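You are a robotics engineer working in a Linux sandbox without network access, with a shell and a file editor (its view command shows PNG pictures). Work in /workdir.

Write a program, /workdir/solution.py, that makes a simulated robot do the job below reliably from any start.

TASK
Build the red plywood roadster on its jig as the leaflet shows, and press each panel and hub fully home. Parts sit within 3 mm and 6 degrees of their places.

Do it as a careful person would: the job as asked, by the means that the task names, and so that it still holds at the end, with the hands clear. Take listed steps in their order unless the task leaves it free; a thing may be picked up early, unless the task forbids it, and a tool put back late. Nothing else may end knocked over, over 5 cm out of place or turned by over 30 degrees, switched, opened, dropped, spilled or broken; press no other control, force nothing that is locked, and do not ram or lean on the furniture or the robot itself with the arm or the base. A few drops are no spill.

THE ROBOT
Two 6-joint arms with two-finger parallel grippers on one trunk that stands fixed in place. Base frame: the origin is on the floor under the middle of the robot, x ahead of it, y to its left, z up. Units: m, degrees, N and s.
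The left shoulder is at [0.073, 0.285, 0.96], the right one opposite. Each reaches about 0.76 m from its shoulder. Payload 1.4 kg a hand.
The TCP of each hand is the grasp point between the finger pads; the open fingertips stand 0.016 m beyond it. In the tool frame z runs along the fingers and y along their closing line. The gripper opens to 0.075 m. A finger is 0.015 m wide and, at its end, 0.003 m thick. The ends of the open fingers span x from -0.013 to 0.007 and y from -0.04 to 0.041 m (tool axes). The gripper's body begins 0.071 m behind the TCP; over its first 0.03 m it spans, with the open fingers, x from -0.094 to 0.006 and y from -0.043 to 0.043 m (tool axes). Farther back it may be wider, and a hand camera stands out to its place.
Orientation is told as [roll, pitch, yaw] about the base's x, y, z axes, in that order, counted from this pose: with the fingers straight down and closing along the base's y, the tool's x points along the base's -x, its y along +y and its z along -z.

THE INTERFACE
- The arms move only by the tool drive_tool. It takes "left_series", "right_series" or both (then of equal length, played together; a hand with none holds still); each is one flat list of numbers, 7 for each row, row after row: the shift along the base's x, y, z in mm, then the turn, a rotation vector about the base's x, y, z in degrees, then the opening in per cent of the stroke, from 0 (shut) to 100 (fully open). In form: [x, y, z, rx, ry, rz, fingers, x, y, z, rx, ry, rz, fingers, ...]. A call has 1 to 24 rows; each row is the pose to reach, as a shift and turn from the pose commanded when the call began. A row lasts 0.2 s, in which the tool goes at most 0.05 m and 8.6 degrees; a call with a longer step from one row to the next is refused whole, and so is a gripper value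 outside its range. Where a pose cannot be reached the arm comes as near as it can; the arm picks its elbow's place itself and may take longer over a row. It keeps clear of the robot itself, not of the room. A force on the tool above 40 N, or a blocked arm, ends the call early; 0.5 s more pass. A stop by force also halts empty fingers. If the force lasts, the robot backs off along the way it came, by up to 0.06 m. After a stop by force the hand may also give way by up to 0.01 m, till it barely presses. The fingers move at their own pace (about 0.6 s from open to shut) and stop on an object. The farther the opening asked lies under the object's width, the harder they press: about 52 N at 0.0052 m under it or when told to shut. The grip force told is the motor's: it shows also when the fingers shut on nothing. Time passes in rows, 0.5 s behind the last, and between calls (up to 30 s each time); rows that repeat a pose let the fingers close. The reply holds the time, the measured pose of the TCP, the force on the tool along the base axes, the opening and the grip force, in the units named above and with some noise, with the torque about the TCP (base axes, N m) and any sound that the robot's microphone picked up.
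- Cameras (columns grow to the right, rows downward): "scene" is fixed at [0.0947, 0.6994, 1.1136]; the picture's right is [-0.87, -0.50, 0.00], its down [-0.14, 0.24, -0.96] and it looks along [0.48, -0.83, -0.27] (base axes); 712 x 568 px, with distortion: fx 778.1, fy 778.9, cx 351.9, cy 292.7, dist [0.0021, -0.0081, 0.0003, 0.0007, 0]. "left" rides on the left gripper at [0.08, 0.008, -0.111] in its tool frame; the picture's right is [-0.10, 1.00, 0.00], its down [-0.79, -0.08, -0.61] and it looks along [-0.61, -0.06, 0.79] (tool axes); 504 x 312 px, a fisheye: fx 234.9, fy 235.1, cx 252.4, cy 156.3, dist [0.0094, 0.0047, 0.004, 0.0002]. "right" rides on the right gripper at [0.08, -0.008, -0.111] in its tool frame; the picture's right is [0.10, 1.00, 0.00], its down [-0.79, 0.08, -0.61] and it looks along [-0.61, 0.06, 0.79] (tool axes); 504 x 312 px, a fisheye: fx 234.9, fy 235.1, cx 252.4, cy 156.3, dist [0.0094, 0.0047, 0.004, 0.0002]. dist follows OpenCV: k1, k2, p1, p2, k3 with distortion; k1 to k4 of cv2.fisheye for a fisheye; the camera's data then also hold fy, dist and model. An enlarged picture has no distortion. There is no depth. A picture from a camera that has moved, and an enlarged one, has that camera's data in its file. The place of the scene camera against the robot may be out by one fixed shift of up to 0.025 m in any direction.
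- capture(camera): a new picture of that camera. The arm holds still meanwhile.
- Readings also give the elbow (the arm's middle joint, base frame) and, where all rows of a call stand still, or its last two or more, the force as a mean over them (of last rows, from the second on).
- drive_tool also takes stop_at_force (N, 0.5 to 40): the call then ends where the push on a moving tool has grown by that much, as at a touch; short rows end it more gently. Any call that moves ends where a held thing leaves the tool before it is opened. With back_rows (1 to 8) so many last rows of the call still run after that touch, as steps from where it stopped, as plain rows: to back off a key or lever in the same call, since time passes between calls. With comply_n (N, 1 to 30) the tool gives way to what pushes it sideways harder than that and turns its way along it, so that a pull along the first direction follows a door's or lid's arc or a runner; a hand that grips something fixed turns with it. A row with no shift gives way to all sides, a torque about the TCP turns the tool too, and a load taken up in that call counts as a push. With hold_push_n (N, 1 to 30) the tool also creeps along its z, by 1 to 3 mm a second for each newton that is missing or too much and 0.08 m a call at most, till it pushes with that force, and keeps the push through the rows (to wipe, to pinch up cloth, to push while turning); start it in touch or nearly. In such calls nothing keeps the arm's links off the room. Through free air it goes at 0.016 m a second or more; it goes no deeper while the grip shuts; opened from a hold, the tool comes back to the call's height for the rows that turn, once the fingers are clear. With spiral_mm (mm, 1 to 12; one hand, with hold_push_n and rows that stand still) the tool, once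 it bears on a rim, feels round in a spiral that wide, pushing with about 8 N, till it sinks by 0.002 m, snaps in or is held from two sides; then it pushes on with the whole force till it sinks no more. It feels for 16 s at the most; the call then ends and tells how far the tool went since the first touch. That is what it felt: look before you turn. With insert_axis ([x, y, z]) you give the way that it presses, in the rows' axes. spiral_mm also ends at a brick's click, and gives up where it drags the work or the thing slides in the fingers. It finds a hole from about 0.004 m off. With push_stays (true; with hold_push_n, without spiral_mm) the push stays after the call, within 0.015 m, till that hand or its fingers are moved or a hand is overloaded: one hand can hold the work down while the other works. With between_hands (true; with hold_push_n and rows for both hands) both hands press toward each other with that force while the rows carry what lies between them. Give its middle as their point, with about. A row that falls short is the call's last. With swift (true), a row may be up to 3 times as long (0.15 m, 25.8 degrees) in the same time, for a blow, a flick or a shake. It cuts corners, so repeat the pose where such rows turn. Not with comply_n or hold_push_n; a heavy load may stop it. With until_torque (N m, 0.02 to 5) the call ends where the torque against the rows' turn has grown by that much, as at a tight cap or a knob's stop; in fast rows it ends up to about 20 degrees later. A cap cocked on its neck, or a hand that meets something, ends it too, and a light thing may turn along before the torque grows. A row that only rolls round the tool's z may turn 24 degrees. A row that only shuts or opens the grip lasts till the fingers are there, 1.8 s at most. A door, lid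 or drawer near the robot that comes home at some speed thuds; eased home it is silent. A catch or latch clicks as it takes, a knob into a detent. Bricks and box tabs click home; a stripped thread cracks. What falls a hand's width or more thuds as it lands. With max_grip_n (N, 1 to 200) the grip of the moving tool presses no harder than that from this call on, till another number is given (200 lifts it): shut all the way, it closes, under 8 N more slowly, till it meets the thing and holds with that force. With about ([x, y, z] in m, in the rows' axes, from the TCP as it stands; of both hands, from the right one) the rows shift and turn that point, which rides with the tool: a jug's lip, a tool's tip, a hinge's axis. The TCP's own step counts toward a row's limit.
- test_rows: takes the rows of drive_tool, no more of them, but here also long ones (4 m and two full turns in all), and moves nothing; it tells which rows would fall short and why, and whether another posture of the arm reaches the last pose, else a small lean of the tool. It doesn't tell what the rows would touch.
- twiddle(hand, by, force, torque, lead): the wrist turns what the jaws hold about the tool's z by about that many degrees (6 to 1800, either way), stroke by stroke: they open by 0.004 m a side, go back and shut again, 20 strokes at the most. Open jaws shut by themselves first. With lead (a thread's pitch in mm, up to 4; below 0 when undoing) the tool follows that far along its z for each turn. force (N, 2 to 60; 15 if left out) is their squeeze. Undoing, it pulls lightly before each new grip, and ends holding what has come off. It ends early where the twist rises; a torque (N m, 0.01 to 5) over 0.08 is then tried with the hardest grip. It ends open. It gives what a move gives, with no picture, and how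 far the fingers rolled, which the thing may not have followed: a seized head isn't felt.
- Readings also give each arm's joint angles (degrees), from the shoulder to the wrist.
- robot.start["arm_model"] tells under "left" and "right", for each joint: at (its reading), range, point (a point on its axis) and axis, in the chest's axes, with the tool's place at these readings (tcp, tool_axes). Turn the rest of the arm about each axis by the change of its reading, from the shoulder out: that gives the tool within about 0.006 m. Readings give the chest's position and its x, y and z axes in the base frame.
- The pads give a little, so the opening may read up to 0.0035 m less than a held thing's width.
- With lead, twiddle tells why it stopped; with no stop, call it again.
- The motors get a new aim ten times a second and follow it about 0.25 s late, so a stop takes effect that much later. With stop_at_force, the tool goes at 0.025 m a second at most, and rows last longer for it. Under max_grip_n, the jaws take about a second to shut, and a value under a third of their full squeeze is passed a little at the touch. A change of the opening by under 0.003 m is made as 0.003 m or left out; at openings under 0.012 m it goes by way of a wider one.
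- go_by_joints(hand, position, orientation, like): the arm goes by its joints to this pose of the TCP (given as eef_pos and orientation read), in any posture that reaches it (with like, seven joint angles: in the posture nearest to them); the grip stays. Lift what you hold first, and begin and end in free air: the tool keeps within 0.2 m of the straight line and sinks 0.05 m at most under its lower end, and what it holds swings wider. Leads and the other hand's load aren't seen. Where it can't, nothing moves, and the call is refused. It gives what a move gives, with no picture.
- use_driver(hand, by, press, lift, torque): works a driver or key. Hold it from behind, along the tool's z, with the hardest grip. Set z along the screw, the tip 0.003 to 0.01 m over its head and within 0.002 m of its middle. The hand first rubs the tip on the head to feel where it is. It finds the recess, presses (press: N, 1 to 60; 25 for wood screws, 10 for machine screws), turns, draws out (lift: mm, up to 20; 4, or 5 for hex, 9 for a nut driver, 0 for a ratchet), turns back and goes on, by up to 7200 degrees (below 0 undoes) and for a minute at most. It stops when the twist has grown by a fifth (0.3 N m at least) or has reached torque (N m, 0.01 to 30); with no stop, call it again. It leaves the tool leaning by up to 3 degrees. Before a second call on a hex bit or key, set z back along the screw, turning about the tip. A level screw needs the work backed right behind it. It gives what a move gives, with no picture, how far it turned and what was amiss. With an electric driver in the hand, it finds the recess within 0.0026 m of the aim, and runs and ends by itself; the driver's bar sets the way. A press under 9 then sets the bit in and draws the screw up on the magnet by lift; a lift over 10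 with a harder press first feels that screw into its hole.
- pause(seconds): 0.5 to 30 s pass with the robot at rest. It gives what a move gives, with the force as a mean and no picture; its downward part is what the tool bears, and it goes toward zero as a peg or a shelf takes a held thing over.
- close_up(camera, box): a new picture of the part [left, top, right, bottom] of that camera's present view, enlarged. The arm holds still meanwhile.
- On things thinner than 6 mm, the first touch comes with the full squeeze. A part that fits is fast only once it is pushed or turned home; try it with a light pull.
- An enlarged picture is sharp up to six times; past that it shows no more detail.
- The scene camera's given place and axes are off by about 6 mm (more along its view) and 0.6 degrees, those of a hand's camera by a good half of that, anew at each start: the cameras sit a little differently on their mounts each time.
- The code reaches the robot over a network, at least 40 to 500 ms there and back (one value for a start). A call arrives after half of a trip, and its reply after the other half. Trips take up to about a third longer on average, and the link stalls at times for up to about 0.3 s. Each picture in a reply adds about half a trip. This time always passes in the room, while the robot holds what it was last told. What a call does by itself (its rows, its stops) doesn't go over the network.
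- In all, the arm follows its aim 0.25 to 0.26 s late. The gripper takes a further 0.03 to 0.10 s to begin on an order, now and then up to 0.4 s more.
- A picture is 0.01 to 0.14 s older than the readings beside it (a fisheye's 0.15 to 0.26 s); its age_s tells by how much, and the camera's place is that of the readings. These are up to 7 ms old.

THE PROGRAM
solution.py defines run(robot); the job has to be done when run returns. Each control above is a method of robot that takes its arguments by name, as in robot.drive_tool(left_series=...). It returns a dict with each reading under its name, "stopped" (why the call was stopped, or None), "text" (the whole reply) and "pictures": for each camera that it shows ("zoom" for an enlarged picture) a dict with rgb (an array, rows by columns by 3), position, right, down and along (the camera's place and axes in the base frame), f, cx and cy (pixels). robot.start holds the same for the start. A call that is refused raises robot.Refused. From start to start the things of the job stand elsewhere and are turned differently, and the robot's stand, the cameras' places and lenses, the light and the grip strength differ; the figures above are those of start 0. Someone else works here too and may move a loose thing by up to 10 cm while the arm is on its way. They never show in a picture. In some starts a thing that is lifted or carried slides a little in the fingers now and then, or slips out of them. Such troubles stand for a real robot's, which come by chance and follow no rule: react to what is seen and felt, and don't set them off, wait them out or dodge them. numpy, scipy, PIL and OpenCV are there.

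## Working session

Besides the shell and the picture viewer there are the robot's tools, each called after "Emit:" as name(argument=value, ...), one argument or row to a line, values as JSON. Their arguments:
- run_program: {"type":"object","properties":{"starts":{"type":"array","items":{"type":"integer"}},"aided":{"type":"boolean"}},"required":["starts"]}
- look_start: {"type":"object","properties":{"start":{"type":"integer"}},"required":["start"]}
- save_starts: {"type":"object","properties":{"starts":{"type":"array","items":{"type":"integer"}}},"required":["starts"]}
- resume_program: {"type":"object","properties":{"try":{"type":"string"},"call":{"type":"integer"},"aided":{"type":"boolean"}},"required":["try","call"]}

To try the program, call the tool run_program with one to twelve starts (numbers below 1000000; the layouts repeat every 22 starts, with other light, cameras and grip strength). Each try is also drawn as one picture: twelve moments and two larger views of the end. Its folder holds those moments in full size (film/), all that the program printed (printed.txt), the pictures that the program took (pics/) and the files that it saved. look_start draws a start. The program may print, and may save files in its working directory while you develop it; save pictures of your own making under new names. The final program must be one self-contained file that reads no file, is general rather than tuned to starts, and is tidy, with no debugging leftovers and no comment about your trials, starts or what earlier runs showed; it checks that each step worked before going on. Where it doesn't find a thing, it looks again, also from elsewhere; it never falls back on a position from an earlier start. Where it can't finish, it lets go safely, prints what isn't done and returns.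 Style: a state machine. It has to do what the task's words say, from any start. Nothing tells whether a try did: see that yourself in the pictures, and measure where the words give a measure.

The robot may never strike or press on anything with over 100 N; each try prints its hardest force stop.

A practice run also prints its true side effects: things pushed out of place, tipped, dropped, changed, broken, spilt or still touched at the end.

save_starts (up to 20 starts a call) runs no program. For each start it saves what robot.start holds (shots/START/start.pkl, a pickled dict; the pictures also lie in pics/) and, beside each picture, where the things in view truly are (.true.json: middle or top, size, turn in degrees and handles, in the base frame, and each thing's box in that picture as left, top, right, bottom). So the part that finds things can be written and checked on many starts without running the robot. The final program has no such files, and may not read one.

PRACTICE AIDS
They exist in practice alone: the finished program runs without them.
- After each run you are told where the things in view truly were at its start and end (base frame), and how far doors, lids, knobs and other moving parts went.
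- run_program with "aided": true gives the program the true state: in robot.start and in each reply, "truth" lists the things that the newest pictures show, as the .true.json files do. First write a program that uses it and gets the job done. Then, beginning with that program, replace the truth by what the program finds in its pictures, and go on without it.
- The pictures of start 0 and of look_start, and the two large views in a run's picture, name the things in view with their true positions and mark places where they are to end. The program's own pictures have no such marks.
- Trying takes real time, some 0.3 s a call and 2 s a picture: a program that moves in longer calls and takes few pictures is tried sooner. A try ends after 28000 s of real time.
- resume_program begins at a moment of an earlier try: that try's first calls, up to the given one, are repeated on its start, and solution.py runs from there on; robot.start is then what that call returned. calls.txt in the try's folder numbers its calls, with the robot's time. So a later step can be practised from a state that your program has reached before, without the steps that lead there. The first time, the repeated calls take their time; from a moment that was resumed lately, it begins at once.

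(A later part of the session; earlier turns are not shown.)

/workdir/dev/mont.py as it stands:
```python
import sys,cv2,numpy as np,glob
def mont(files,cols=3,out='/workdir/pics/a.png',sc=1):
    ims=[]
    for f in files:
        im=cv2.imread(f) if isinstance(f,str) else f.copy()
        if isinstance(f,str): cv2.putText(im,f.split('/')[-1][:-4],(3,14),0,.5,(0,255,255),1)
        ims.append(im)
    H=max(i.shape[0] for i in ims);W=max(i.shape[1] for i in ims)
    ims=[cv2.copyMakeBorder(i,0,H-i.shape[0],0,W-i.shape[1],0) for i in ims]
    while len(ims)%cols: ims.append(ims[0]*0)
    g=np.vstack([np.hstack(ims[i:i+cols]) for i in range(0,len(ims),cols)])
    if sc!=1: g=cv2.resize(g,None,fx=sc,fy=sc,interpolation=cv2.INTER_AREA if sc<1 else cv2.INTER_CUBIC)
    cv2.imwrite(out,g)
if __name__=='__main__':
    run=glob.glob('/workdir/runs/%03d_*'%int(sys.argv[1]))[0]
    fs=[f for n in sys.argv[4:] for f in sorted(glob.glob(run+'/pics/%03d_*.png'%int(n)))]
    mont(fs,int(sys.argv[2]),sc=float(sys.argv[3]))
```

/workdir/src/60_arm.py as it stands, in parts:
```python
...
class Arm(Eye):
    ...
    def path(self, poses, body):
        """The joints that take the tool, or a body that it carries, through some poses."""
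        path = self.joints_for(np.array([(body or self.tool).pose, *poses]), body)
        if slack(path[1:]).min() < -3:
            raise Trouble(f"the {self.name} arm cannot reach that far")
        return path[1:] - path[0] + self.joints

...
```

Emit:
run_program(
  starts=[0,1,3,11],
)

```text
start 0: the program ran to its end; ended at 184 s after 105 calls; force stops 0; side effects: none; picture: runs/023_start0/film.png
truly, at the start (base frame, m): black road wheel middle [0.416, -0.23, 0.775], turned -89.0 degrees; black road wheel middle [0.417, -0.32, 0.775], turned -89.0 degrees; black road wheel middle [0.458, -0.229, 0.775], turned -89.0 degrees; black road wheel middle [0.459, -0.319, 0.775], turned -89.0 degrees; red body side middle [0.579, 0.184, 0.767], turned -164.0 degrees; red body side middle [0.619, 0.196, 0.767], turned -164.0 degrees; black radiator middle [0.416, 0.25, 0.775], turned -98.0 degrees; red tailboard middle [0.403, 0.151, 0.775], turned -98.0 degrees; pale cross wall middle [0.454, 0.244, 0.775], turned -98.0 degrees; pale cross wall middle [0.44, 0.145, 0.775], turned -98.0 degrees; big windscreen middle [0.491, 0.189, 0.791], turned -98.0 degrees; striped engine cover middle [0.678, -0.229, 0.757], turned -111.0 degrees; red rear deck middle [0.543, -0.265, 0.757], turned -67.0 degrees; pale hub middle [0.374, -0.186, 0.76], turned 91.0 degrees; pale hub middle [0.374, -0.246, 0.76], turned 91.0 degrees; pale hub middle [0.375, -0.306, 0.76], turned 91.0 degrees
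truly, at the end (base frame, m): black road wheel middle [0.416, -0.23, 0.775], turned -89.0 degrees; black road wheel middle [0.208, -0.061, 0.049], turned -126.0 degrees; black road wheel middle [0.458, -0.229, 0.775], turned -89.0 degrees; black road wheel middle [0.459, -0.319, 0.775], turned -89.0 degrees; red body side middle [0.579, 0.184, 0.767], turned -164.0 degrees; red body side middle [0.619, 0.196, 0.767], turned -164.0 degrees; black radiator middle [0.416, 0.25, 0.775], turned -98.0 degrees; red tailboard middle [0.403, 0.151, 0.775], turned -98.0 degrees; pale cross wall middle [0.454, 0.244, 0.775], turned -98.0 degrees; pale cross wall middle [0.44, 0.145, 0.775], turned -98.0 degrees; big windscreen middle [0.491, 0.189, 0.791], turned -98.0 degrees; striped engine cover middle [0.678, -0.229, 0.757], turned -111.0 degrees; red rear deck middle [0.543, -0.265, 0.757], turned -67.0 degrees; pale hub middle [0.374, -0.186, 0.76], turned 91.0 degrees; pale hub middle [0.374, -0.246, 0.76], turned 91.0 degrees; pale hub middle [0.375, -0.306, 0.76], turned 91.0 degrees
TypeError: 'NoneType' object is not iterable
calls 105 real 192 sim 182.2

start 1: the program ran to its end; ended at 313 s after 175 calls; force stops 1, the hardest at 63 N; side effects: big chassis was pushed out of place; picture: runs/023_start1/film.png
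truly, at the start (base frame, m): black road wheel middle [0.427, -0.11, 0.775], turned -83.0 degrees; black road wheel middle [0.438, -0.2, 0.775], turned -83.0 degrees; black road wheel middle [0.469, -0.105, 0.775], turned -83.0 degrees; black road wheel middle [0.48, -0.194, 0.775], turned -83.0 degrees; red body side middle [0.618, 0.289, 0.767], turned -168.0 degrees; red body side middle [0.659, 0.298, 0.767], turned -168.0 degrees; black radiator middle [0.394, 0.355, 0.775], turned -83.0 degrees; red tailboard middle [0.405, 0.256, 0.775], turned -83.0 degrees; pale cross wall middle [0.432, 0.359, 0.775], turned -83.0 degrees; pale cross wall middle [0.443, 0.26, 0.775], turned -83.0 degrees; big windscreen middle [0.482, 0.315, 0.791], turned -83.0 degrees; striped engine cover middle [0.667, -0.096, 0.757], turned -106.0 degrees; red rear deck middle [0.704, -0.195, 0.757], turned -108.0 degrees; pale hub middle [0.38, -0.071, 0.76], turned 97.0 degrees; pale hub middle [0.387, -0.13, 0.76], turned 97.0 degrees; pale hub middle [0.395, -0.19, 0.76], turned 97.0 degrees
truly, at the end (base frame, m): black road wheel middle [0.617, 0.085, 0.788], turned -48.0 degrees; black road wheel middle [0.438, -0.2, 0.775], turned -83.0 degrees; black road wheel middle [0.468, -0.105, 0.775], turned -83.0 degrees; black road wheel middle [0.479, -0.194, 0.775], turned -83.0 degrees; red body side middle [0.618, 0.289, 0.767], turned -168.0 degrees; red body side middle [0.659, 0.298, 0.767], turned -168.0 degrees; black radiator middle [0.394, 0.355, 0.775], turned -83.0 degrees; red tailboard middle [0.405, 0.256, 0.775], turned -83.0 degrees; pale cross wall middle [0.432, 0.359, 0.775], turned -83.0 degrees; pale cross wall middle [0.443, 0.26, 0.775], turned -83.0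 degrees; big windscreen middle [0.482, 0.315, 0.791], turned -83.0 degrees; striped engine cover middle [0.667, -0.096, 0.757], turned -106.0 degrees; red rear deck middle [0.704, -0.195, 0.757], turned -108.0 degrees; pale hub middle [0.566, 0.224, 0.743], turned -84.0 degrees; pale hub middle [0.386, -0.131, 0.76], turned 97.0 degrees; pale hub middle [0.394, -0.19, 0.76], turned 97.0 degrees
<run_path>.Trouble: hub not home
calls 175 real 284 sim 313.2

start 3: the program ran to its end; ended at 562 s after 412 calls; force stops 0; side effects: none; picture: runs/023_start3/film.png
truly, at the start (base frame, m): black road wheel middle [0.39, -0.28, 0.775], turned -100.0 degrees; black road wheel middle [0.375, -0.368, 0.775], turned -100.0 degrees; black road wheel middle [0.432, -0.286, 0.775], turned -100.0 degrees; black road wheel middle [0.417, -0.375, 0.775], turned -100.0 degrees; red body side middle [0.539, 0.185, 0.767], turned -154.0 degrees; red body side middle [0.577, 0.204, 0.767], turned -154.0 degrees; black radiator middle [0.352, 0.206, 0.775], turned -100.0 degrees; red tailboard middle [0.335, 0.108, 0.775], turned -100.0 degrees; pale cross wall middle [0.39, 0.2, 0.775], turned -100.0 degrees; pale cross wall middle [0.372, 0.101, 0.775], turned -100.0 degrees; big windscreen middle [0.425, 0.143, 0.791], turned -100.0 degrees; striped engine cover middle [0.523, -0.329, 0.757], turned -109.0 degrees; red rear deck middle [0.607, -0.444, 0.757], turned -116.0 degrees; pale hub middle [0.356, -0.228, 0.76], turned 80.0 degrees; pale hub middle [0.346, -0.287, 0.76], turned 80.0 degrees; pale hub middle [0.336, -0.347, 0.76], turned 80.0 degrees
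truly, at the end (base frame, m): black road wheel middle [0.39, -0.28, 0.775], turned -100.0 degrees; black road wheel middle [0.375, -0.368, 0.775], turned -100.0 degrees; black road wheel middle [0.432, -0.286, 0.775], turned -100.0 degrees; black road wheel middle [0.417, -0.375, 0.775], turned -100.0 degrees; red body side middle [0.465, -0.067, 0.786], turned -91.0 degrees; red body side middle [0.464, -0.133, 0.786], turned -91.0 degrees; black radiator middle [0.354, -0.098, 0.789], turned -90.0 degrees; red tailboard middle [0.56, -0.101, 0.789], turned -91.0 degrees; pale cross wall middle [0.421, -0.099, 0.789], turned -91.0 degrees; pale cross wall middle [0.503, -0.1, 0.789], turned -91.0 degrees; big windscreen middle [0.424, 0.142, 0.791], turned -100.0 degrees; striped engine cover middle [0.523, -0.329, 0.757], turned -109.0 degrees; red rear deck middle [0.607, -0.444, 0.757], turned -116.0 degrees; pale hub middle [0.356, -0.228, 0.76], turned 80.0 degrees; pale hub middle [0.346, -0.287, 0.76], turned 80.0 degrees; pale hub middle [0.336, -0.347, 0.76], turned 80.0 degrees
TypeError: 'NoneType' object is not iterable
calls 412 real 570 sim 561.0

start 11: the program ran to its end; ended at 879 s after 556 calls; force stops 0; side effects: none; picture: runs/023_start11/film.png
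truly, at the start (base frame, m): black road wheel middle [0.355, -0.227, 0.775], turned -91.0 degrees; black road wheel middle [0.353, -0.317, 0.775], turned -91.0 degrees; black road wheel middle [0.397, -0.228, 0.775], turned -91.0 degrees; black road wheel middle [0.395, -0.318, 0.775], turned -91.0 degrees; red body side middle [0.564, 0.218, 0.767], turned -172.0 degrees; red body side middle [0.606, 0.224, 0.767], turned -172.0 degrees; black radiator middle [0.36, 0.242, 0.775], turned -98.0 degrees; red tailboard middle [0.346, 0.143, 0.775], turned -98.0 degrees; pale cross wall middle [0.398, 0.237, 0.775], turned -98.0 degrees; pale cross wall middle [0.384, 0.138, 0.775], turned -98.0 degrees; big windscreen middle [0.435, 0.181, 0.791], turned -98.0 degrees; striped engine cover middle [0.524, -0.155, 0.757], turned -112.0 degrees; red rear deck middle [0.59, -0.382, 0.757], turned -111.0 degrees; pale hub middle [0.314, -0.181, 0.76], turned 89.0 degrees; pale hub middle [0.313, -0.241, 0.76], turned 89.0 degrees; pale hub middle [0.311, -0.301, 0.76], turned 89.0 degrees
truly, at the end (base frame, m): black road wheel middle [0.355, -0.227, 0.775], turned -91.0 degrees; black road wheel middle [0.353, -0.317, 0.775], turned -91.0 degrees; black road wheel middle [0.397, -0.228, 0.775], turned -91.0 degrees; black road wheel middle [0.395, -0.318, 0.775], turned -91.0 degrees; red body side middle [0.465, -0.018, 0.786], turned -91.0 degrees; red body side middle [0.464, -0.084, 0.786], turned -91.0 degrees; black radiator middle [0.354, -0.049, 0.789], turned -91.0 degrees; red tailboard middle [0.56, -0.052, 0.789], turned -91.0 degrees; pale cross wall middle [0.421, -0.05, 0.789], turned -91.0 degrees; pale cross wall middle [0.503, -0.051, 0.79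], turned -91.0 degrees; big windscreen middle [0.449, -0.05, 0.805], turned -91.0 degrees; striped engine cover middle [0.388, -0.05, 0.813], turned -91.0 degrees; red rear deck middle [0.533, -0.052, 0.813], turned -90.0 degrees; pale hub middle [0.314, -0.181, 0.76], turned 89.0 degrees; pale hub middle [0.313, -0.241, 0.76], turned 89.0 degrees; pale hub middle [0.311, -0.301, 0.76], turned 89.0 degrees
calls 556 real 840 sim 878.8
```

```bash
cd /workdir && grep -E '==|!!|gate|swept|Error' runs/023_start11/log.txt | grep -v 'width\|heard' | cut -c1-150
```

```text
[22 35s] == left side 3.50 ['left', 'left']
[54 93s]   gate 20 [-1.9  0.4 14.4 -0.1  0.   0.1] [-0.46  0.8   1.47]
[57 100s]   gate 11 [-0.2 -0.1  8.2 -0.1 -0.1  0. ] [-4.79  3.91  0.69]
[60 105s]   gate end [-0.   0.2  1.1  0.2 -0.3  0. ] [-0.73  0.96  7.81]
[61 110s] == push 10 True [ 0.   0.3  0.1  0.2 -0.3  0. ] 5.60
[70 121s] == final left side True True [-0.3  0.2  0.2  0.4  0.  -0. ]
[70 122s] == right side 20.20 ['left', 'right', 'right']
[125 219s]   gate 20 [ 0.4  0.5 15.  -0.1  0.3  0.2] [ 0.26 -0.09  2.6 ]
[128 223s]   gate 11 [-0.3 -0.   5.6  0.2  0.2 -0.1] [ 0.53 -0.06  2.29]
[131 228s]   gate end [ 0.1 -0.2  1.6 -0.4 -0.6  0. ] [-0.69 -0.23  5.61]
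[132 232s] == push 10 False [ 0.5 -0.8  1.2 -0.3 -0.7 -0. ] 5.00
[133 235s] == push 15 False [ 0.6 -0.6  1.4 -0.1 -0.9 -0. ] 5.00
[134 237s] !! drive_tool None ["right hand out of reach, approached as far as the arm can: row 4 (row 4: the arm would meet the robot's body; short by
[135 238s] == push 20 False [ 0.9  0.   2.1 -0.1 -1.2 -0. ] 5.00
[136 240s] !! drive_tool None ["right hand out of reach, approached as far as the arm can: row 5 (row 5: the arm would meet the robot's body; short by
[137 241s] == push 25 False [ 2.  -1.5  2.3  0.1 -1.5 -0.2] 5.00
[138 243s] !! drive_tool None ["right hand out of reach, approached as far as the arm can: row 4 (row 4: the arm would meet the robot's body; short by
[139 244s] == push 30 False [ 2.5 -1.1  2.8  0.2 -1.8 -0.2] 5.00
[140 246s] !! drive_tool None ["right hand out of reach, approached as far as the arm can: row 4 (row 4: the arm would meet the robot's body; short by
[141 248s] == push 35 False [ 2.3 -0.7  2.7  0.2 -1.8 -0.2] 5.00
[150 259s] == final right side True False [ 0.7  0.   1.2  0.   0.8 -0.1]
[150 259s] == rear wall 4.00 ['right', 'right']
[190 310s]   gate 36 [ 0.8 -0.1 34.8 -0.2 -0.2  0.1] [-0.11  0.85  2.23]
[191 311s]   swept 1.00 0.50 [-3.5  1.1 29.4 -0.4  0.6  0.2] [-4.29 -3.23 -0.05]
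[194 316s]   gate 36 [-3.6 -0.1 24.5 -0.3  0.8  0.4] [3.33 3.13 0.65]
[198 325s]   gate 14 [ 0.1  0.1 10.   0.1  0.3  0. ] [0.13 0.72 2.45]
[201 330s]   gate 5 [0.4 0.1 1.5 0.2 0.1 0.1] [-0.54 -0.77  2.15]
[204 334s]   gate end [ 0.3  0.2  1.2  0.1 -0.1  0. ] [1.   0.19 6.24]
[205 338s] == push 10 False [ 0.7 -0.1  1.  -0.  -0.1  0.1] 28.80
[206 342s] == push 15 True [ 1.2 -1.2  0.2 -0.  -0.2  0.1] 28.80
[215 352s] == final rear wall True True [0.5 0.2 0.1 0.1 0.2 0.3]
[215 352s] == front wall 3.30 ['left', 'left']
[251 400s]   gate 36 [-1.   0.3 30.8  0.1 -0.   0. ] [ 1.08 -1.11  1.08]
[255 408s]   gate 14 [ 0.5 -0.3 12.6 -0.1 -0.1  0. ] [ 0.35 -0.63  4.56]
[256 410s]   swept -1.00 0.50 [-0.3 -1.5 13.7 -0.1 -0.3 -0.1] [ 1.81 -1.17 -0.24]
[259 414s]   gate 14 [-0.3  0.3  5.5  0.4  0.6  0.3] [-4.02  4.72 -0.03]
[262 419s]   gate 5 [-0.  -0.   1.3  0.1  0.2 -0. ] [ 4.67 -5.32  1.39]
[265 424s]   gate end [ 0.2 -0.1  1.1 -0.1  0.1 -0. ] [ 4.83 -5.07  3.12]
[266 428s] == push 10 False [ 0.   0.3 -0.  -0.   0.1 -0. ] 28.80
[267 432s] == push 15 True [-0.2  0.8 -1.2  0.1  0.2 -0.1] 28.80
[276 443s] == final front wall True True [-0.1 -0.   0.2  0.2  0.2 -0. ]
[276 443s] == tailboard 4.10 ['right', 'right']
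[309 482s]   gate 36 [ 0.8  0.9 31.9 -0.   0.   0.4] [6.16 4.23 0.54]
[313 489s]   gate 14 [-1.5  0.2 13.7  0.1  0.1  0.1] [-2.45 -0.51  3.17]
[314 491s]   swept 1.00 0.50 [-0.7 -1.   8.1 -0.3  0.6  0.2] [-7.17 -3.66  0.11]
[317 495s]   gate 14 [ 0.3 -0.   2.9 -0.   0.1 -0. ] [5.37 2.39 0.77]
[320 499s]   gate end [ 0.7  0.   1.1  0.1  0.1 -0. ] [4.62 3.01 6.27]
[321 503s] == push 10 True [ 0.9 -0.4 -1.   0.1  0.  -0.1] 10.90
[330 512s] == final tailboard True True [ 0.3  0.2 -0.6  0.2  0.4  0. ]
[330 512s] == radiator 3.10 ['left', 'left']
[364 553s]   gate 36 [ 0.7 -0.4 32.6 -0.  -0.1  0. ] [0.36 0.51 1.61]
[368 559s]   gate 14 [-0.1 -0.   9.4 -0.  -0.1  0.1] [0.48 0.18 1.81]
[371 564s]   gate 5 [-0.   0.1  1.   0.2  0.   0.1] [-0.23 -0.15  3.11]
[374 569s]   gate end [-0.1  0.1  1.2  0.2  0.1  0.1] [ 2.22 -2.8   3.13]
[375 572s] == push 10 False [-0.   0.4  0.1  0.3 -0.   0. ] 18.80
[376 575s] == push 15 False [-0.3  0.   0.1  0.3 -0.   0. ] 18.80
[377 578s] == push 20 True [ 0.5  0.5 -1.1  0.2 -0.1  0.1] 18.80
[386 590s] == final radiator True True [-0.1  0.1  0.2  0.3  0.2  0.1]
[386 590s] == rear deck 3.10 ['right', 'right']
[425 633s]   gate 8 [ 0.8 -0.1  6.2  0.1 -0.1 -0.2] [-1.15 -0.44  1.91]
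[426 635s]   swept -1.00 0.50 [-0.5  0.2  5.9  0.1 -0.1 -0. ] [6.76 3.67 0.2 ]
[429 639s]   gate 8 [ 0.5 -0.   1.3 -0.1 -0.1  0.3] [-4.65 -2.06  2.57]
[432 644s]   gate end [ 0.6  0.   1.1 -0.1 -0.2  0.3] [-1.28 -0.78  6.4 ]
[433 647s] == push 10 True [ 0.5 -0.6  0.3  0.  -0.2  0.3] 54.60
[442 659s] == final rear deck True True [ 0.4 -0.  -0.1  0.2  0.1  0.2]
[442 660s] == engine cover 3.00 ['right', 'right']
[479 706s]   gate 8 [ 0.3  0.4  7.   0.1 -0.1  0.5] [-0.07 -0.51  3.6 ]
[480 708s]   swept -1.00 0.50 [-0.9  0.3  6.7  0.1 -0.2 -0.2] [ 5.8   3.41 -0.15]
[483 713s]   gate 8 [-0.2  0.1  1.8  0.   0.3  0.3] [-2.76 -2.42  3.13]
[486 718s]   gate end [-0.2  0.2  1.7  0.1  0.3  0. ] [4.48 2.41 4.97]
[487 723s] == push 10 False [-0.7 -0.4  0.2  0.1  0.4  0. ] 54.90
[488 727s] == push 15 False [-0.2 -1.1  0.4  0.2  0.3 -0.1] 54.90
[489 730s] == push 20 False [-0.4 -0.7  0.3  0.3  0.2 -0. ] 54.90
[490 735s] == push 25 False [-0.1 -1.1  0.3  0.3  0.2 -0. ] 54.90
[491 739s] == push 30 False [-0.2 -1.   0.3  0.3  0.1 -0. ] 54.90
[493 743s] == push 35 True [-0.5 -0.4  0.1  0.4  0.   0.1] 54.90
[502 757s] == final engine cover True True [-0.  -0.2  0.5  0.2  0.1 -0.1]
[502 757s] == windscreen 3.50 ['left', 'left']
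[533 797s]   gate 40 [-1.1  0.5 34.3  0.1  0.2 -0.1] [ 4.02 -5.34  0.47]
[537 806s]   gate 18 [-0.   0.2 14.1  0.1 -0.1  0.1] [-1.35  1.26  1.23]
[540 812s]   gate 5 [-0.3  0.2  2.1  0.1  0.2  0. ] [-1.22  0.56  1.54]
[543 817s]   gate end [0.  0.2 1.2 0.1 0.3 0. ] [ 0.16 -0.89  6.92]
[544 821s] == push 10 False [1.  0.4 1.4 0.  0.3 0.1] 66.10
[545 825s] == push 15 True [1.1 0.9 0.2 0.  0.3 0.2] 66.10
[554 837s] == final windscreen True True [-0.1  0.   0.1  0.1  0.4  0.1]
```

```bash
cd /workdir && grep -E 'push.*True|Error|File' runs/023_start3/log.txt | cut -c1-150; tail -12 runs/023_start3/log.txt | head -4| cut -c1-200;  for s in 0 1; do echo; grep -E '==|!!|gate|swept|Error|STATE|servo' runs/023_start$s/log.txt | cut -c1-170; done
```

```text
[129 208s] == push 25 True [-0.1 -1.8  1.3  0.6 -0.9 -0.3] 5.50
[188 282s] == push 15 True [ 0.2 -0.5 -0.1  0.   0.1 -0.3] 28.90
[263 382s] == push 20 True [ 1.7  1.7 -0.4  0.4  0.4  0.2] 28.90
[325 454s] == push 15 True [ 1.3 -1.4 -1.   0.7 -1.1  0.1] 10.90
[403 560s] == push 15 True [ 0.7  1.4 -0.2  0.2  0.  -0.2] 18.70
  File "solution.py", line 1922, in run
  File "solution.py", line 1836, in experiment
  File "solution.py", line 1548, in run
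  File "solution.py", line 1920, in st
  File "solution.py", line 1551, in step
  File "solution.py", line 1592, in choose
TypeError: 'NoneType' object is not iterable
  File "solution.py", line 1920, in st
    step(s)
    ~~~~^^^
  File "solution.py", line 1551, in step

[0 0s] STATE begin  t=0
[25 40s] STATE choose  t=38
[25 42s] == rear left wheel 3.40 ['right', 'right']
[25 42s] STATE pick rear left wheel t=38
[33 51s]   servo r [ 0.8  1.   1.6 -0.2 -0.1 -0. ] -> [ 0.8  1.   1.6 -0.2 -0.1 -0. ] n 0
[37 55s]   servo r [ 0.3  3.2 -1.7 -0.5 -0.2  0.3] -> [ 0.3  0.6 -1.1 -0.4 -0.4  0.1] n 1
[38 56s] == width 5.10 6
[40 61s] STATE carry rear left wheel t=70
[42 63s] STATE offer rear left wheel t=70
[55 88s]   servo r [-10.3  -4.9 -20.6  -1.2   2.9   0.6] -> [-10.7  -5.2 -20.3  -1.5   2.9   0.4] n 5
[62 100s]   servo r [-10.6  -5.8 -20.9  -1.4   2.9   0.5] -> [-11.7  -5.2 -20.9  -1.6   3.1   0.2] n 5
[62 100s] STATE insert rear left wheel t=105
[65 105s]   gate 15.30 [11.8 24.5 20.4  2.3 -3.6  0.2] [3.25 4.25 3.76]
[66 110s]   swept -1.00 0.50 [12.1 24.3 20.8  1.2 -2.9 -0.9] [6.91 5.19 2.91]
[69 115s]   gate 15.30 [13.1 22.4 20.5  1.  -2.9 -0.8] [0.38 1.65 7.6 ]
[70 119s]   swept -1.00 3.00 [11.1 25.9 22.1  1.2 -3.1 -0.7] [6.42 3.92 3.06]
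[73 124s]   gate 15.30 [12.8 22.  20.5  0.8 -2.9 -0.8] [-3.45 -1.36  7.25]
[74 129s]   swept -1.00 3.00 [10.8 25.2 22.1  1.2 -3.1 -0.8] [7.64 4.98 3.02]
[77 133s]   gate 15.30 [12.9 22.  20.4  0.7 -2.9 -0.9] [-7.32 -3.64  6.54]
[78 139s]   swept -1.00 3.00 [10.7 25.4 22.4  1.2 -3.3 -0.7] [8.1  5.29 3.13]
[81 144s]   gate 15.30 [13.3 21.4 20.7  0.3 -2.8 -0.8] [-6.79 -3.64  5.37]
[82 149s]   swept -1.00 3.00 [ 8.7 23.4 22.   0.9 -3.  -0.7] [7.97 5.25 3.8 ]
[85 154s]   gate 15.30 [12.6 18.  20.4  0.1 -2.8 -0.9] [-7.77 -4.52  4.98]
[86 158s]   swept -1.00 3.00 [ 9.  20.9 21.7  0.8 -3.2 -0.9] [7.3  5.47 3.26]
[89 163s]   gate 15.30 [14.6 14.7 20.2 -0.3 -2.6 -1.1] [-7.43 -3.64  5.63]
[90 169s]   swept -1.00 3.00 [ 9.6 16.3 21.1  0.9 -3.6 -0.9] [7.55 5.61 2.58]
[93 173s]   gate 15.30 [11.5 13.2 19.9  0.1 -2.9 -0.8] [-8.15 -3.53  5.08]
[96 178s]   gate end [11.4 12.1 20.   2.5 -3.3  0.3] [4.79 7.01 2.86]
[96 178s] STATE let_go rear left wheel t=174
[102 187s] !! drive_tool None ['heard: thud']
[102 187s] STATE check rear left wheel t=182
[105 190s] == final rear left wheel False False [ 0.  13.2 -0.  -0.  -0.   0. ]
[105 190s] STATE choose rear left wheel t=182
    report("==", self.place.name, round(cost, 1), [hold.arm.name for hold in self.route])
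TypeError: 'NoneType' object is not iterable

[0 0s] STATE begin  t=0
[31 56s] STATE choose  t=59
[31 60s] == rear left wheel 3.30 ['left', 'left']
[31 60s] STATE pick rear left wheel t=59
[39 71s]   servo l [ 3.3  0.4  1.9 -0.3 -0.4  0.1] -> [-0.5  1.2 -1.5  0.2  0.1 -0.1] n 1
[46 79s]   servo l [-0.8  0.6 -3.1  0.   0.1  0. ] -> [ 0.   0.4  0.4 -0.3 -0.2  0.1] n 4
[47 80s] == width 5.00 6
[49 86s] STATE carry rear left wheel t=106
[51 88s] STATE offer rear left wheel t=106
[60 104s]   servo l [ 0.2  1.6 -1.5 -0.2 -0.1  0.3] -> [-0.1  0.3  0.2 -0.  -0.1  0.2] n 1
[62 107s]   servo l [ 0.5 -0.1  0.4 -0.  -0.   0.1] -> [ 0.5 -0.1  0.4 -0.  -0.   0.1] n 0
[62 107s] STATE insert rear left wheel t=123
[65 111s]   gate 15.30 [ 3.4 16.5  3.6 -0.2 -0.1  0.5] [-7.09  2.63  0.51]
[66 113s]   swept -1.00 0.50 [ 0.3  9.7  1.1 -1.1 -0.6 -0.5] [ 5.52 -0.01 -0.5 ]
[69 117s]   gate 15.30 [ 1.5 -1.8  2.9 -1.3 -0.6 -0.3] [-7.01  3.    0.38]
[72 122s]   gate end [ 1.8 -2.4  3.  -0.8  0.  -0.3] [-7.46  4.97  0.35]
[72 122s] STATE let_go rear left wheel t=136
[78 130s] STATE check rear left wheel t=147
[81 133s] == final rear left wheel True False [ 1.1 -0.7  0.2 -0.4  4.2 -1.8]
[81 133s] STATE choose rear left wheel t=147
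[81 133s] == rear left hub 5.60 ['left', 'left']
[81 133s] STATE pick rear left hub t=147
[88 143s]   servo l [-1.9 -2.4  0.4 -0.1  0.1 -0.3] -> [-1.9 -2.4  0.4 -0.1  0.1 -0.3] n 0
[93 148s]   servo l [-2.8 -1.8 -1.4 -0.1  0.1  0. ] -> [-0.8 -0.5 -0.1 -0.2 -0.2 -0.3] n 2
[94 149s] == width 4.90 6
[96 155s] STATE carry rear left hub t=181
[98 157s] STATE offer rear left hub t=181
[108 178s]   servo l [-1.6  1.9 -3.1 -0.2  0.4  0.4] -> [ 0.6  0.4 -0.1 -0.1 -0.   0.1] n 2
[111 182s]   servo l [ 1.3 -0.6 -0.3 -0.1 -0.3  0.1] -> [ 0.5  0.2 -0.2 -0.  -0.2  0.1] n 1
[111 182s] STATE insert rear left hub t=203
[114 186s]   gate 9.10 [ 0.8 11.   0.9 -0.  -0.2  0.7] [-7.35  2.75  0.42]
[115 189s]   swept -1.00 0.50 [-1.4  7.1 -0.  -0.7  0.1 -0.1] [ 7.88 -0.81 -0.34]
[118 193s]   gate 9.10 [-1.9  7.9 -0.5 -0.3  0.2  0.1] [-7.31  4.76 -0.12]
[119 196s]   swept 1.00 0.42 [-1.7  7.5 -0.5 -0.2  0.6 -0.1] [-8.88  4.73  0.35]
[122 201s]   gate 9.10 [-2.3  8.2 -0.1 -0.1  0.6  0.2] [0.08 2.83 0.7 ]
[123 204s]   swept 1.00 1.03 [-0.5  8.6 -0.6  0.   0.5  0.1] [-9.22  4.4   0.1 ]
[126 209s]   gate 9.10 [-1.1  8.4 -0.6  0.1  0.   0.5] [ 6.82  0.6  -0.04]
[127 212s]   swept 1.00 1.50 [ 1.1  3.5  0.7 -1.1 -0.1 -0.5] [-9.65  3.29  0.5 ]
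[130 218s]   gate 9.10 [ 1.3  2.   2.9 -0.5 -0.2  0.2] [-7.96  5.19  0.24]
[133 223s]   gate end [ 1.3  2.2  3.  -0.2 -0.1  0.5] [-7.42  5.22  0.62]
[133 223s] STATE let_go rear left hub t=230
[137 230s] STATE check rear left hub t=240
[140 234s] == final rear left hub True False [  1.2   4.4   0.2 -12.2   0.   -5.7]
[140 234s] STATE press_hub rear left hub t=240
[140 234s] == press hub left 7.26
[154 255s]   servo l [ 0.1 -3.1 -1.9  0.2 -0.1  0.4] -> [-0.7 -1.7 -0.4 -0.6 -0.3  0.1] n 5
[161 265s]   servo l [-1.7 -3.6 -0.2 -0.2 -1.1  0.2] -> [-1.5 -2.1 -0.8 -0.5 -0.5  0.6] n 5
[164 270s] == touched [  1.3   4.2   0.2 -12.2   0.3  -5.5] [2.3 3.5 2.9 0.  0.4 0.2]
[165 272s] !! drive_tool stopped in row 5 (left hand): the force on the tool passed its limit at 63 N (the readings are from after the stop); the commanded pose is now th
[166 272s] == push 10 False [  1.3   4.2   0.2 -12.2   0.3  -5.5] 23.80
[167 274s] == push 15 False [  1.3   4.2   0.2 -12.2   0.3  -5.5] 14.80
[168 276s] == push 20 False [  1.3   4.2   0.2 -12.2   0.3  -5.5] 14.80
[169 277s] == push 25 False [  1.3   4.2   0.2 -12.2   0.3  -5.5] 14.80
[170 279s] == push 30 False [  1.3   4.2   0.2 -12.2   0.3  -5.5] 14.80
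[171 281s] == push 35 False [  1.3   4.2   0.2 -12.2   0.3  -5.5] 14.80
```

```bash
cd /workdir && grep -E 'see' runs/023_start1/log.txt | sed -n '/^\[110 /,/^\[164 /p' | cut -c1-100 | awk '{printf "%s %s %s %s %s %s %s | ", $1,$4,$5,$6,$7,$8,$9; if(NR%4==0)print ""}'; cd dev; python3 -c "
from mont import mont
r='/workdir/runs/023_start1/v%04d.jpg'
mont([r%n for n in (110,111,117,118,132,133,139,140,163,164)],4,'/tmp/m.png',0.62)"
```

```text
[110 chassis Z q0.49 s281 m22 BAD | [110 hub Z q0.83 s35 m2 [ | [113 chassis S q0.55 s510 m1 [ | [113 hub S q0.83 s84 m7 [ | 
[114 chassis Z q0.48 s301 m17 BAD | [114 hub Z q0.83 s30 m1 [-0.1 | [117 chassis S q0.52 s554 m14 [ | [117 hub S q0.86 s85 m5 [ | 
[118 chassis Z q0.54 s280 m19 BAD | [118 hub Z q0.83 s31 m1 [-0. | [121 chassis S q0.55 s528 m18 [ | [121 hub S q0.90 s81 m1 [-0.5 | 
[122 chassis Z q0.54 s288 m20 BAD | [122 hub Z q0.84 s33 m0 [-0. | [125 chassis S q0.59 s541 m3 [-0. | [125 hub S q0.90 s82 m3 [-1. | 
[126 chassis Z q0.54 s289 m14 [-0.4 | [126 hub Z q0.83 s25 m3 [-0.3 | [129 chassis S q0.13 s616 m0 BAD | [129 hub S q0.96 s61 m4 [ | 
[130 chassis Z q0.42 s247 m42 BAD | [130 hub Z q0.47 s26 m0 [-0. | [132 chassis S q0.13 s622 m0 BAD | [132 hub S q0.95 s64 m1 [-0. | 
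[133 chassis Z q0.42 s247 m42 BAD | [133 hub Z q0.47 s26 m0 [-0. | [138 chassis F q0.76 s335 m3 [ | [138 hub F q0.41 s20 m7 BAD | 
[139 chassis S q0.23 s886 m0 BAD | [139 hub S q0.97 s102 m46 [ | [140 chassis Z q0.43 s408 m3 BAD | [140 hub Z q0.51 s78 m20 BAD | 
[144 chassis F q0.58 s363 m5 [ | [144 hub F q0.81 s42 m1 [ | [145 chassis S q0.31 s616 m0 BAD | [145 hub S q0.97 s67 m0 [-0. | 
[146 chassis Z q0.44 s684 m1 BAD | [146 hub Z q0.93 s106 m1 [ | [148 chassis S q0.35 s272 m5 BAD | [148 hub S q0.00 s0 m0 BAD | 
[149 chassis Z q0.65 s497 m2 [ | [149 hub Z q0.85 s97 m1 [ | [155 chassis S q0.36 s287 m6 BAD | [155 hub S q0.00 s0 m0 BAD | 
[156 chassis Z q0.64 s487 m8 [-0.2 | [156 hub Z q0.73 s94 m5 [ | [163 chassis S q0.39 s292 m6 BAD | [163 hub S q0.00 s0 m0 BAD | 
[164 chassis Z q0.53 s493 m8 [ | [ WARN:0@0.010] global loadsave.cpp:275 findDecoder imread_('/workdir/runs/023_start1/v0111.jpg'): can't open/read file: check file path/integrity
Traceback (most recent call last):
  File "<string>", line 4, in <module>
    mont([r%n for n in (110,111,117,118,132,133,139,140,163,164)],4,'/tmp/m.png',0.62)
    ~~~~^^^^^^^^^^^^^^^^^^^^^^^^^^^^^^^^^^^^^^^^^^^^^^^^^^^^^^^^^^^^^^^^^^^^^^^^^^^^^^
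  File "/workdir/dev/mont.py", line 8, in mont
    H=max(i.shape[0] for i in ims);W=max(i.shape[1] for i in ims)
  File "/workdir/dev/mont.py", line 8, in <genexpr>
    H=max(i.shape[0] for i in ims);W=max(i.shape[1] for i in ims)
          ^^^^^^^
AttributeError: 'NoneType' object has no attribute 'shape'
```

View /tmp/m.png

```text
The path /tmp/m.png does not exist. Please provide a valid path.
```

```bash
cd /workdir/dev; cat > mv.py <<'E'
# mv.py run cols scale n n n ... : montage of overlays
import sys,glob,os
from mont import mont
r=glob.glob('/workdir/runs/%s*'%sys.argv[1])[0]
mont([f for f in [r+'/v%04d.jpg'%int(n) for n in sys.argv[4:]] if os.path.exists(f)],int(sys.argv[2]),'/tmp/m.png',float(sys.argv[3]))
E
python3 mv.py 023_start1 3 0.8 117 118 132 133 139 140 146 163 164; ls /workdir/runs | tail -5
```

```text
022_start3
023_start0
023_start1
023_start11
023_start3
```

View /tmp/m.png

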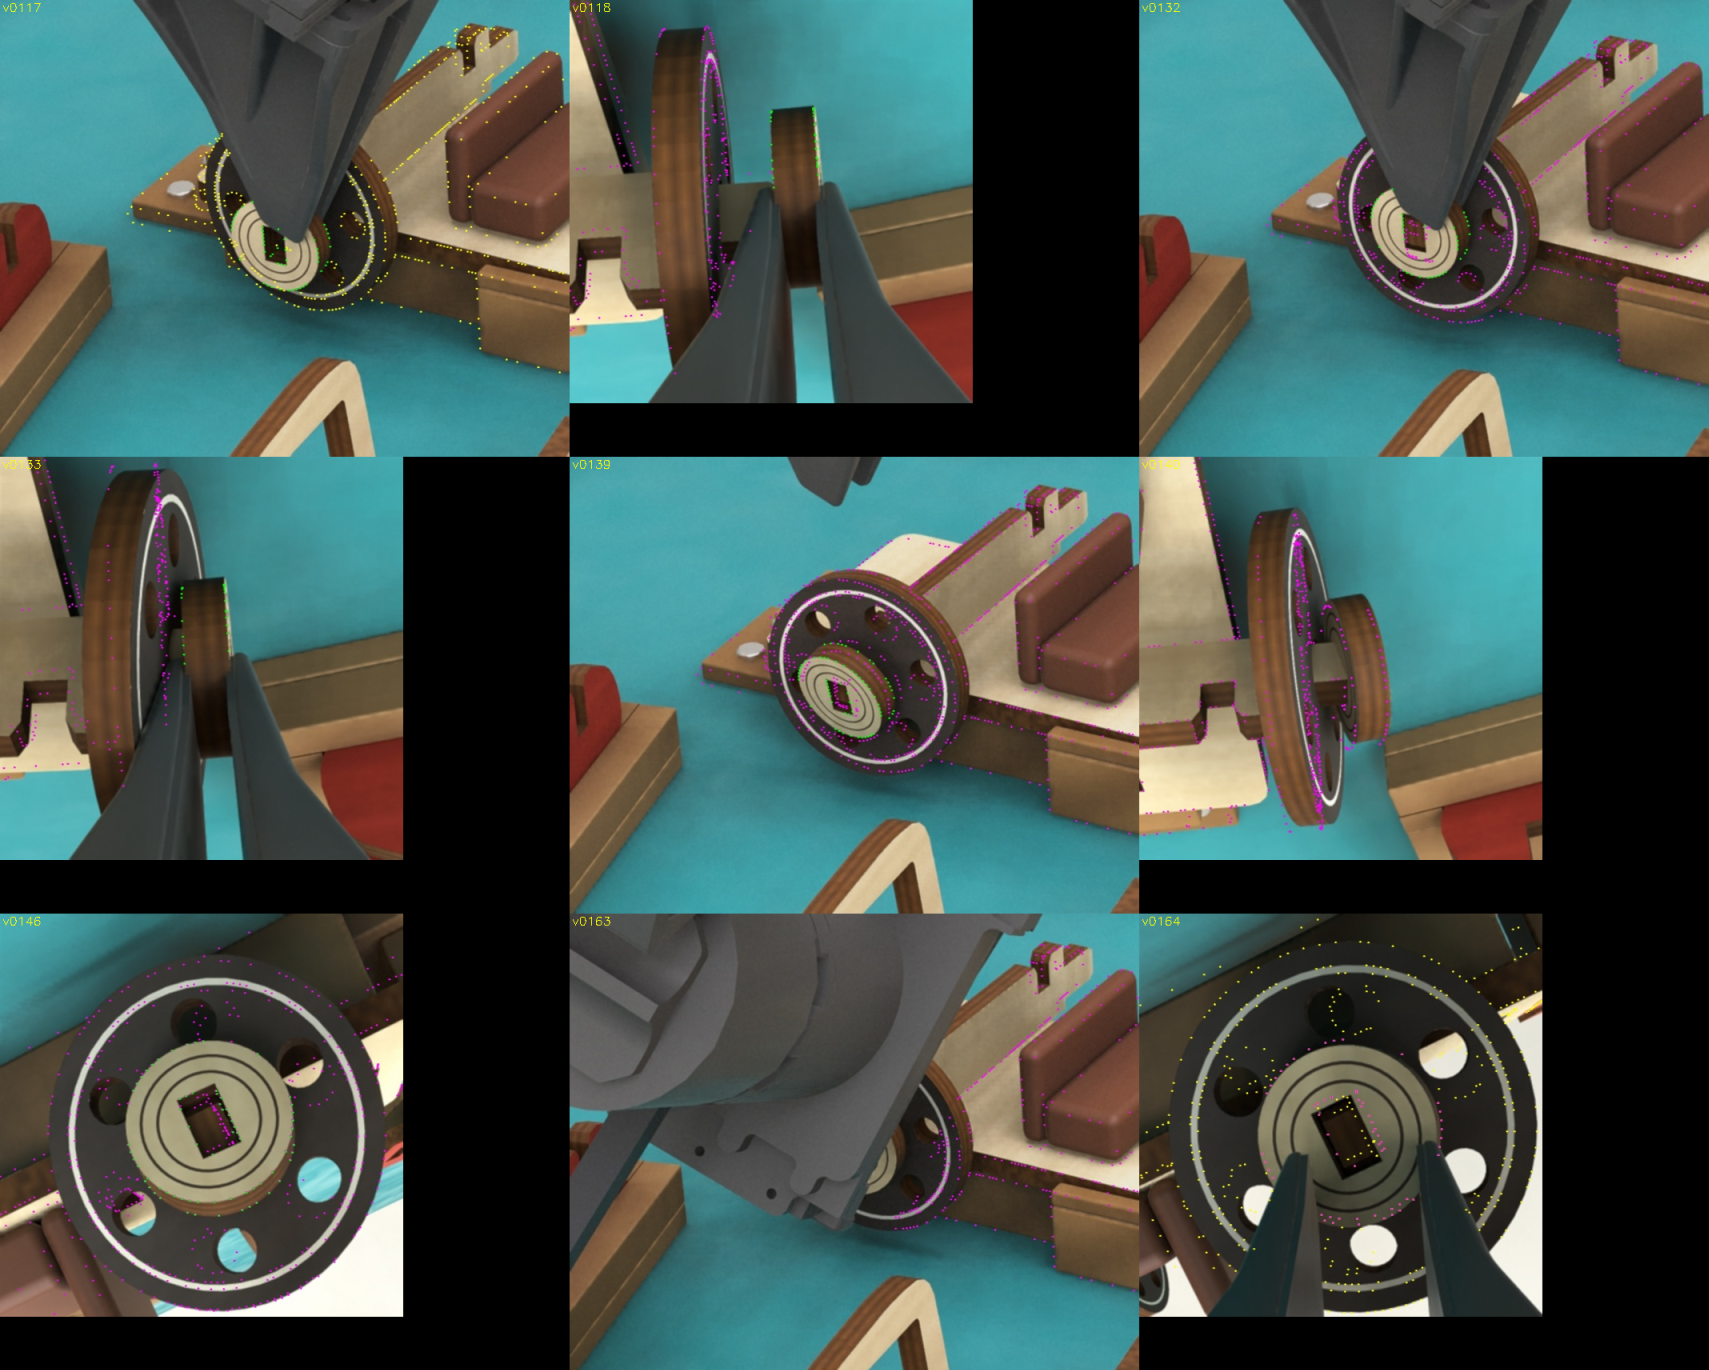

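```bash
cd /workdir/dev; ls ../runs/023_start1/film ../runs/023_start0/film; python3 -c "
from mont import mont
import glob
f=sorted(glob.glob('/workdir/runs/023_start1/film/*'));g=sorted(glob.glob('/workdir/runs/023_start0/film/*'))
mont(f[-3:]+g[-5:-2],3,'/tmp/m.png',0.8)"; grep -n '!!' ../runs/023_start1/log.txt | cut -c1-500; grep -n '!!' ../runs/023_start11/log.txt | grep reach | cut -c1-400 | head -3
```

```text
../runs/023_start0/film:
00_0s.png
01_15s.png
02_36s.png
03_53s.png
04_65s.png
05_77s.png
06_97s.png
07_108s.png
08_122s.png
09_141s.png
10_167s.png
11_184s.png

../runs/023_start1/film:
00_0s.png
01_25s.png
02_50s.png
03_73s.png
04_93s.png
05_113s.png
06_134s.png
07_160s.png
08_190s.png
09_226s.png
10_268s.png
11_313s.png
206:[165 272s] !! drive_tool stopped in row 5 (left hand): the force on the tool passed its limit at 63 N (the readings are from after the stop); the commanded pose is now the measured one ['stopped in row 5 (left hand): the force on the tool passed its limit at 63 N (the readings are from after the stop); the commanded pose is now the measured one']
166:[134 237s] !! drive_tool None ["right hand out of reach, approached as far as the arm can: row 4 (row 4: the arm would meet the robot's body; short by 0.031 m and 6.0 degrees)"]
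168:[136 240s] !! drive_tool None ["right hand out of reach, approached as far as the arm can: row 5 (row 5: the arm would meet the robot's body; short by 0.017 m and 4.0 degrees)"]
170:[138 243s] !! drive_tool None ["right hand out of reach, approached as far as the arm can: row 4 (row 4: the arm would meet the robot's body; short by 0.003 m and 1.0 degrees)"]
```

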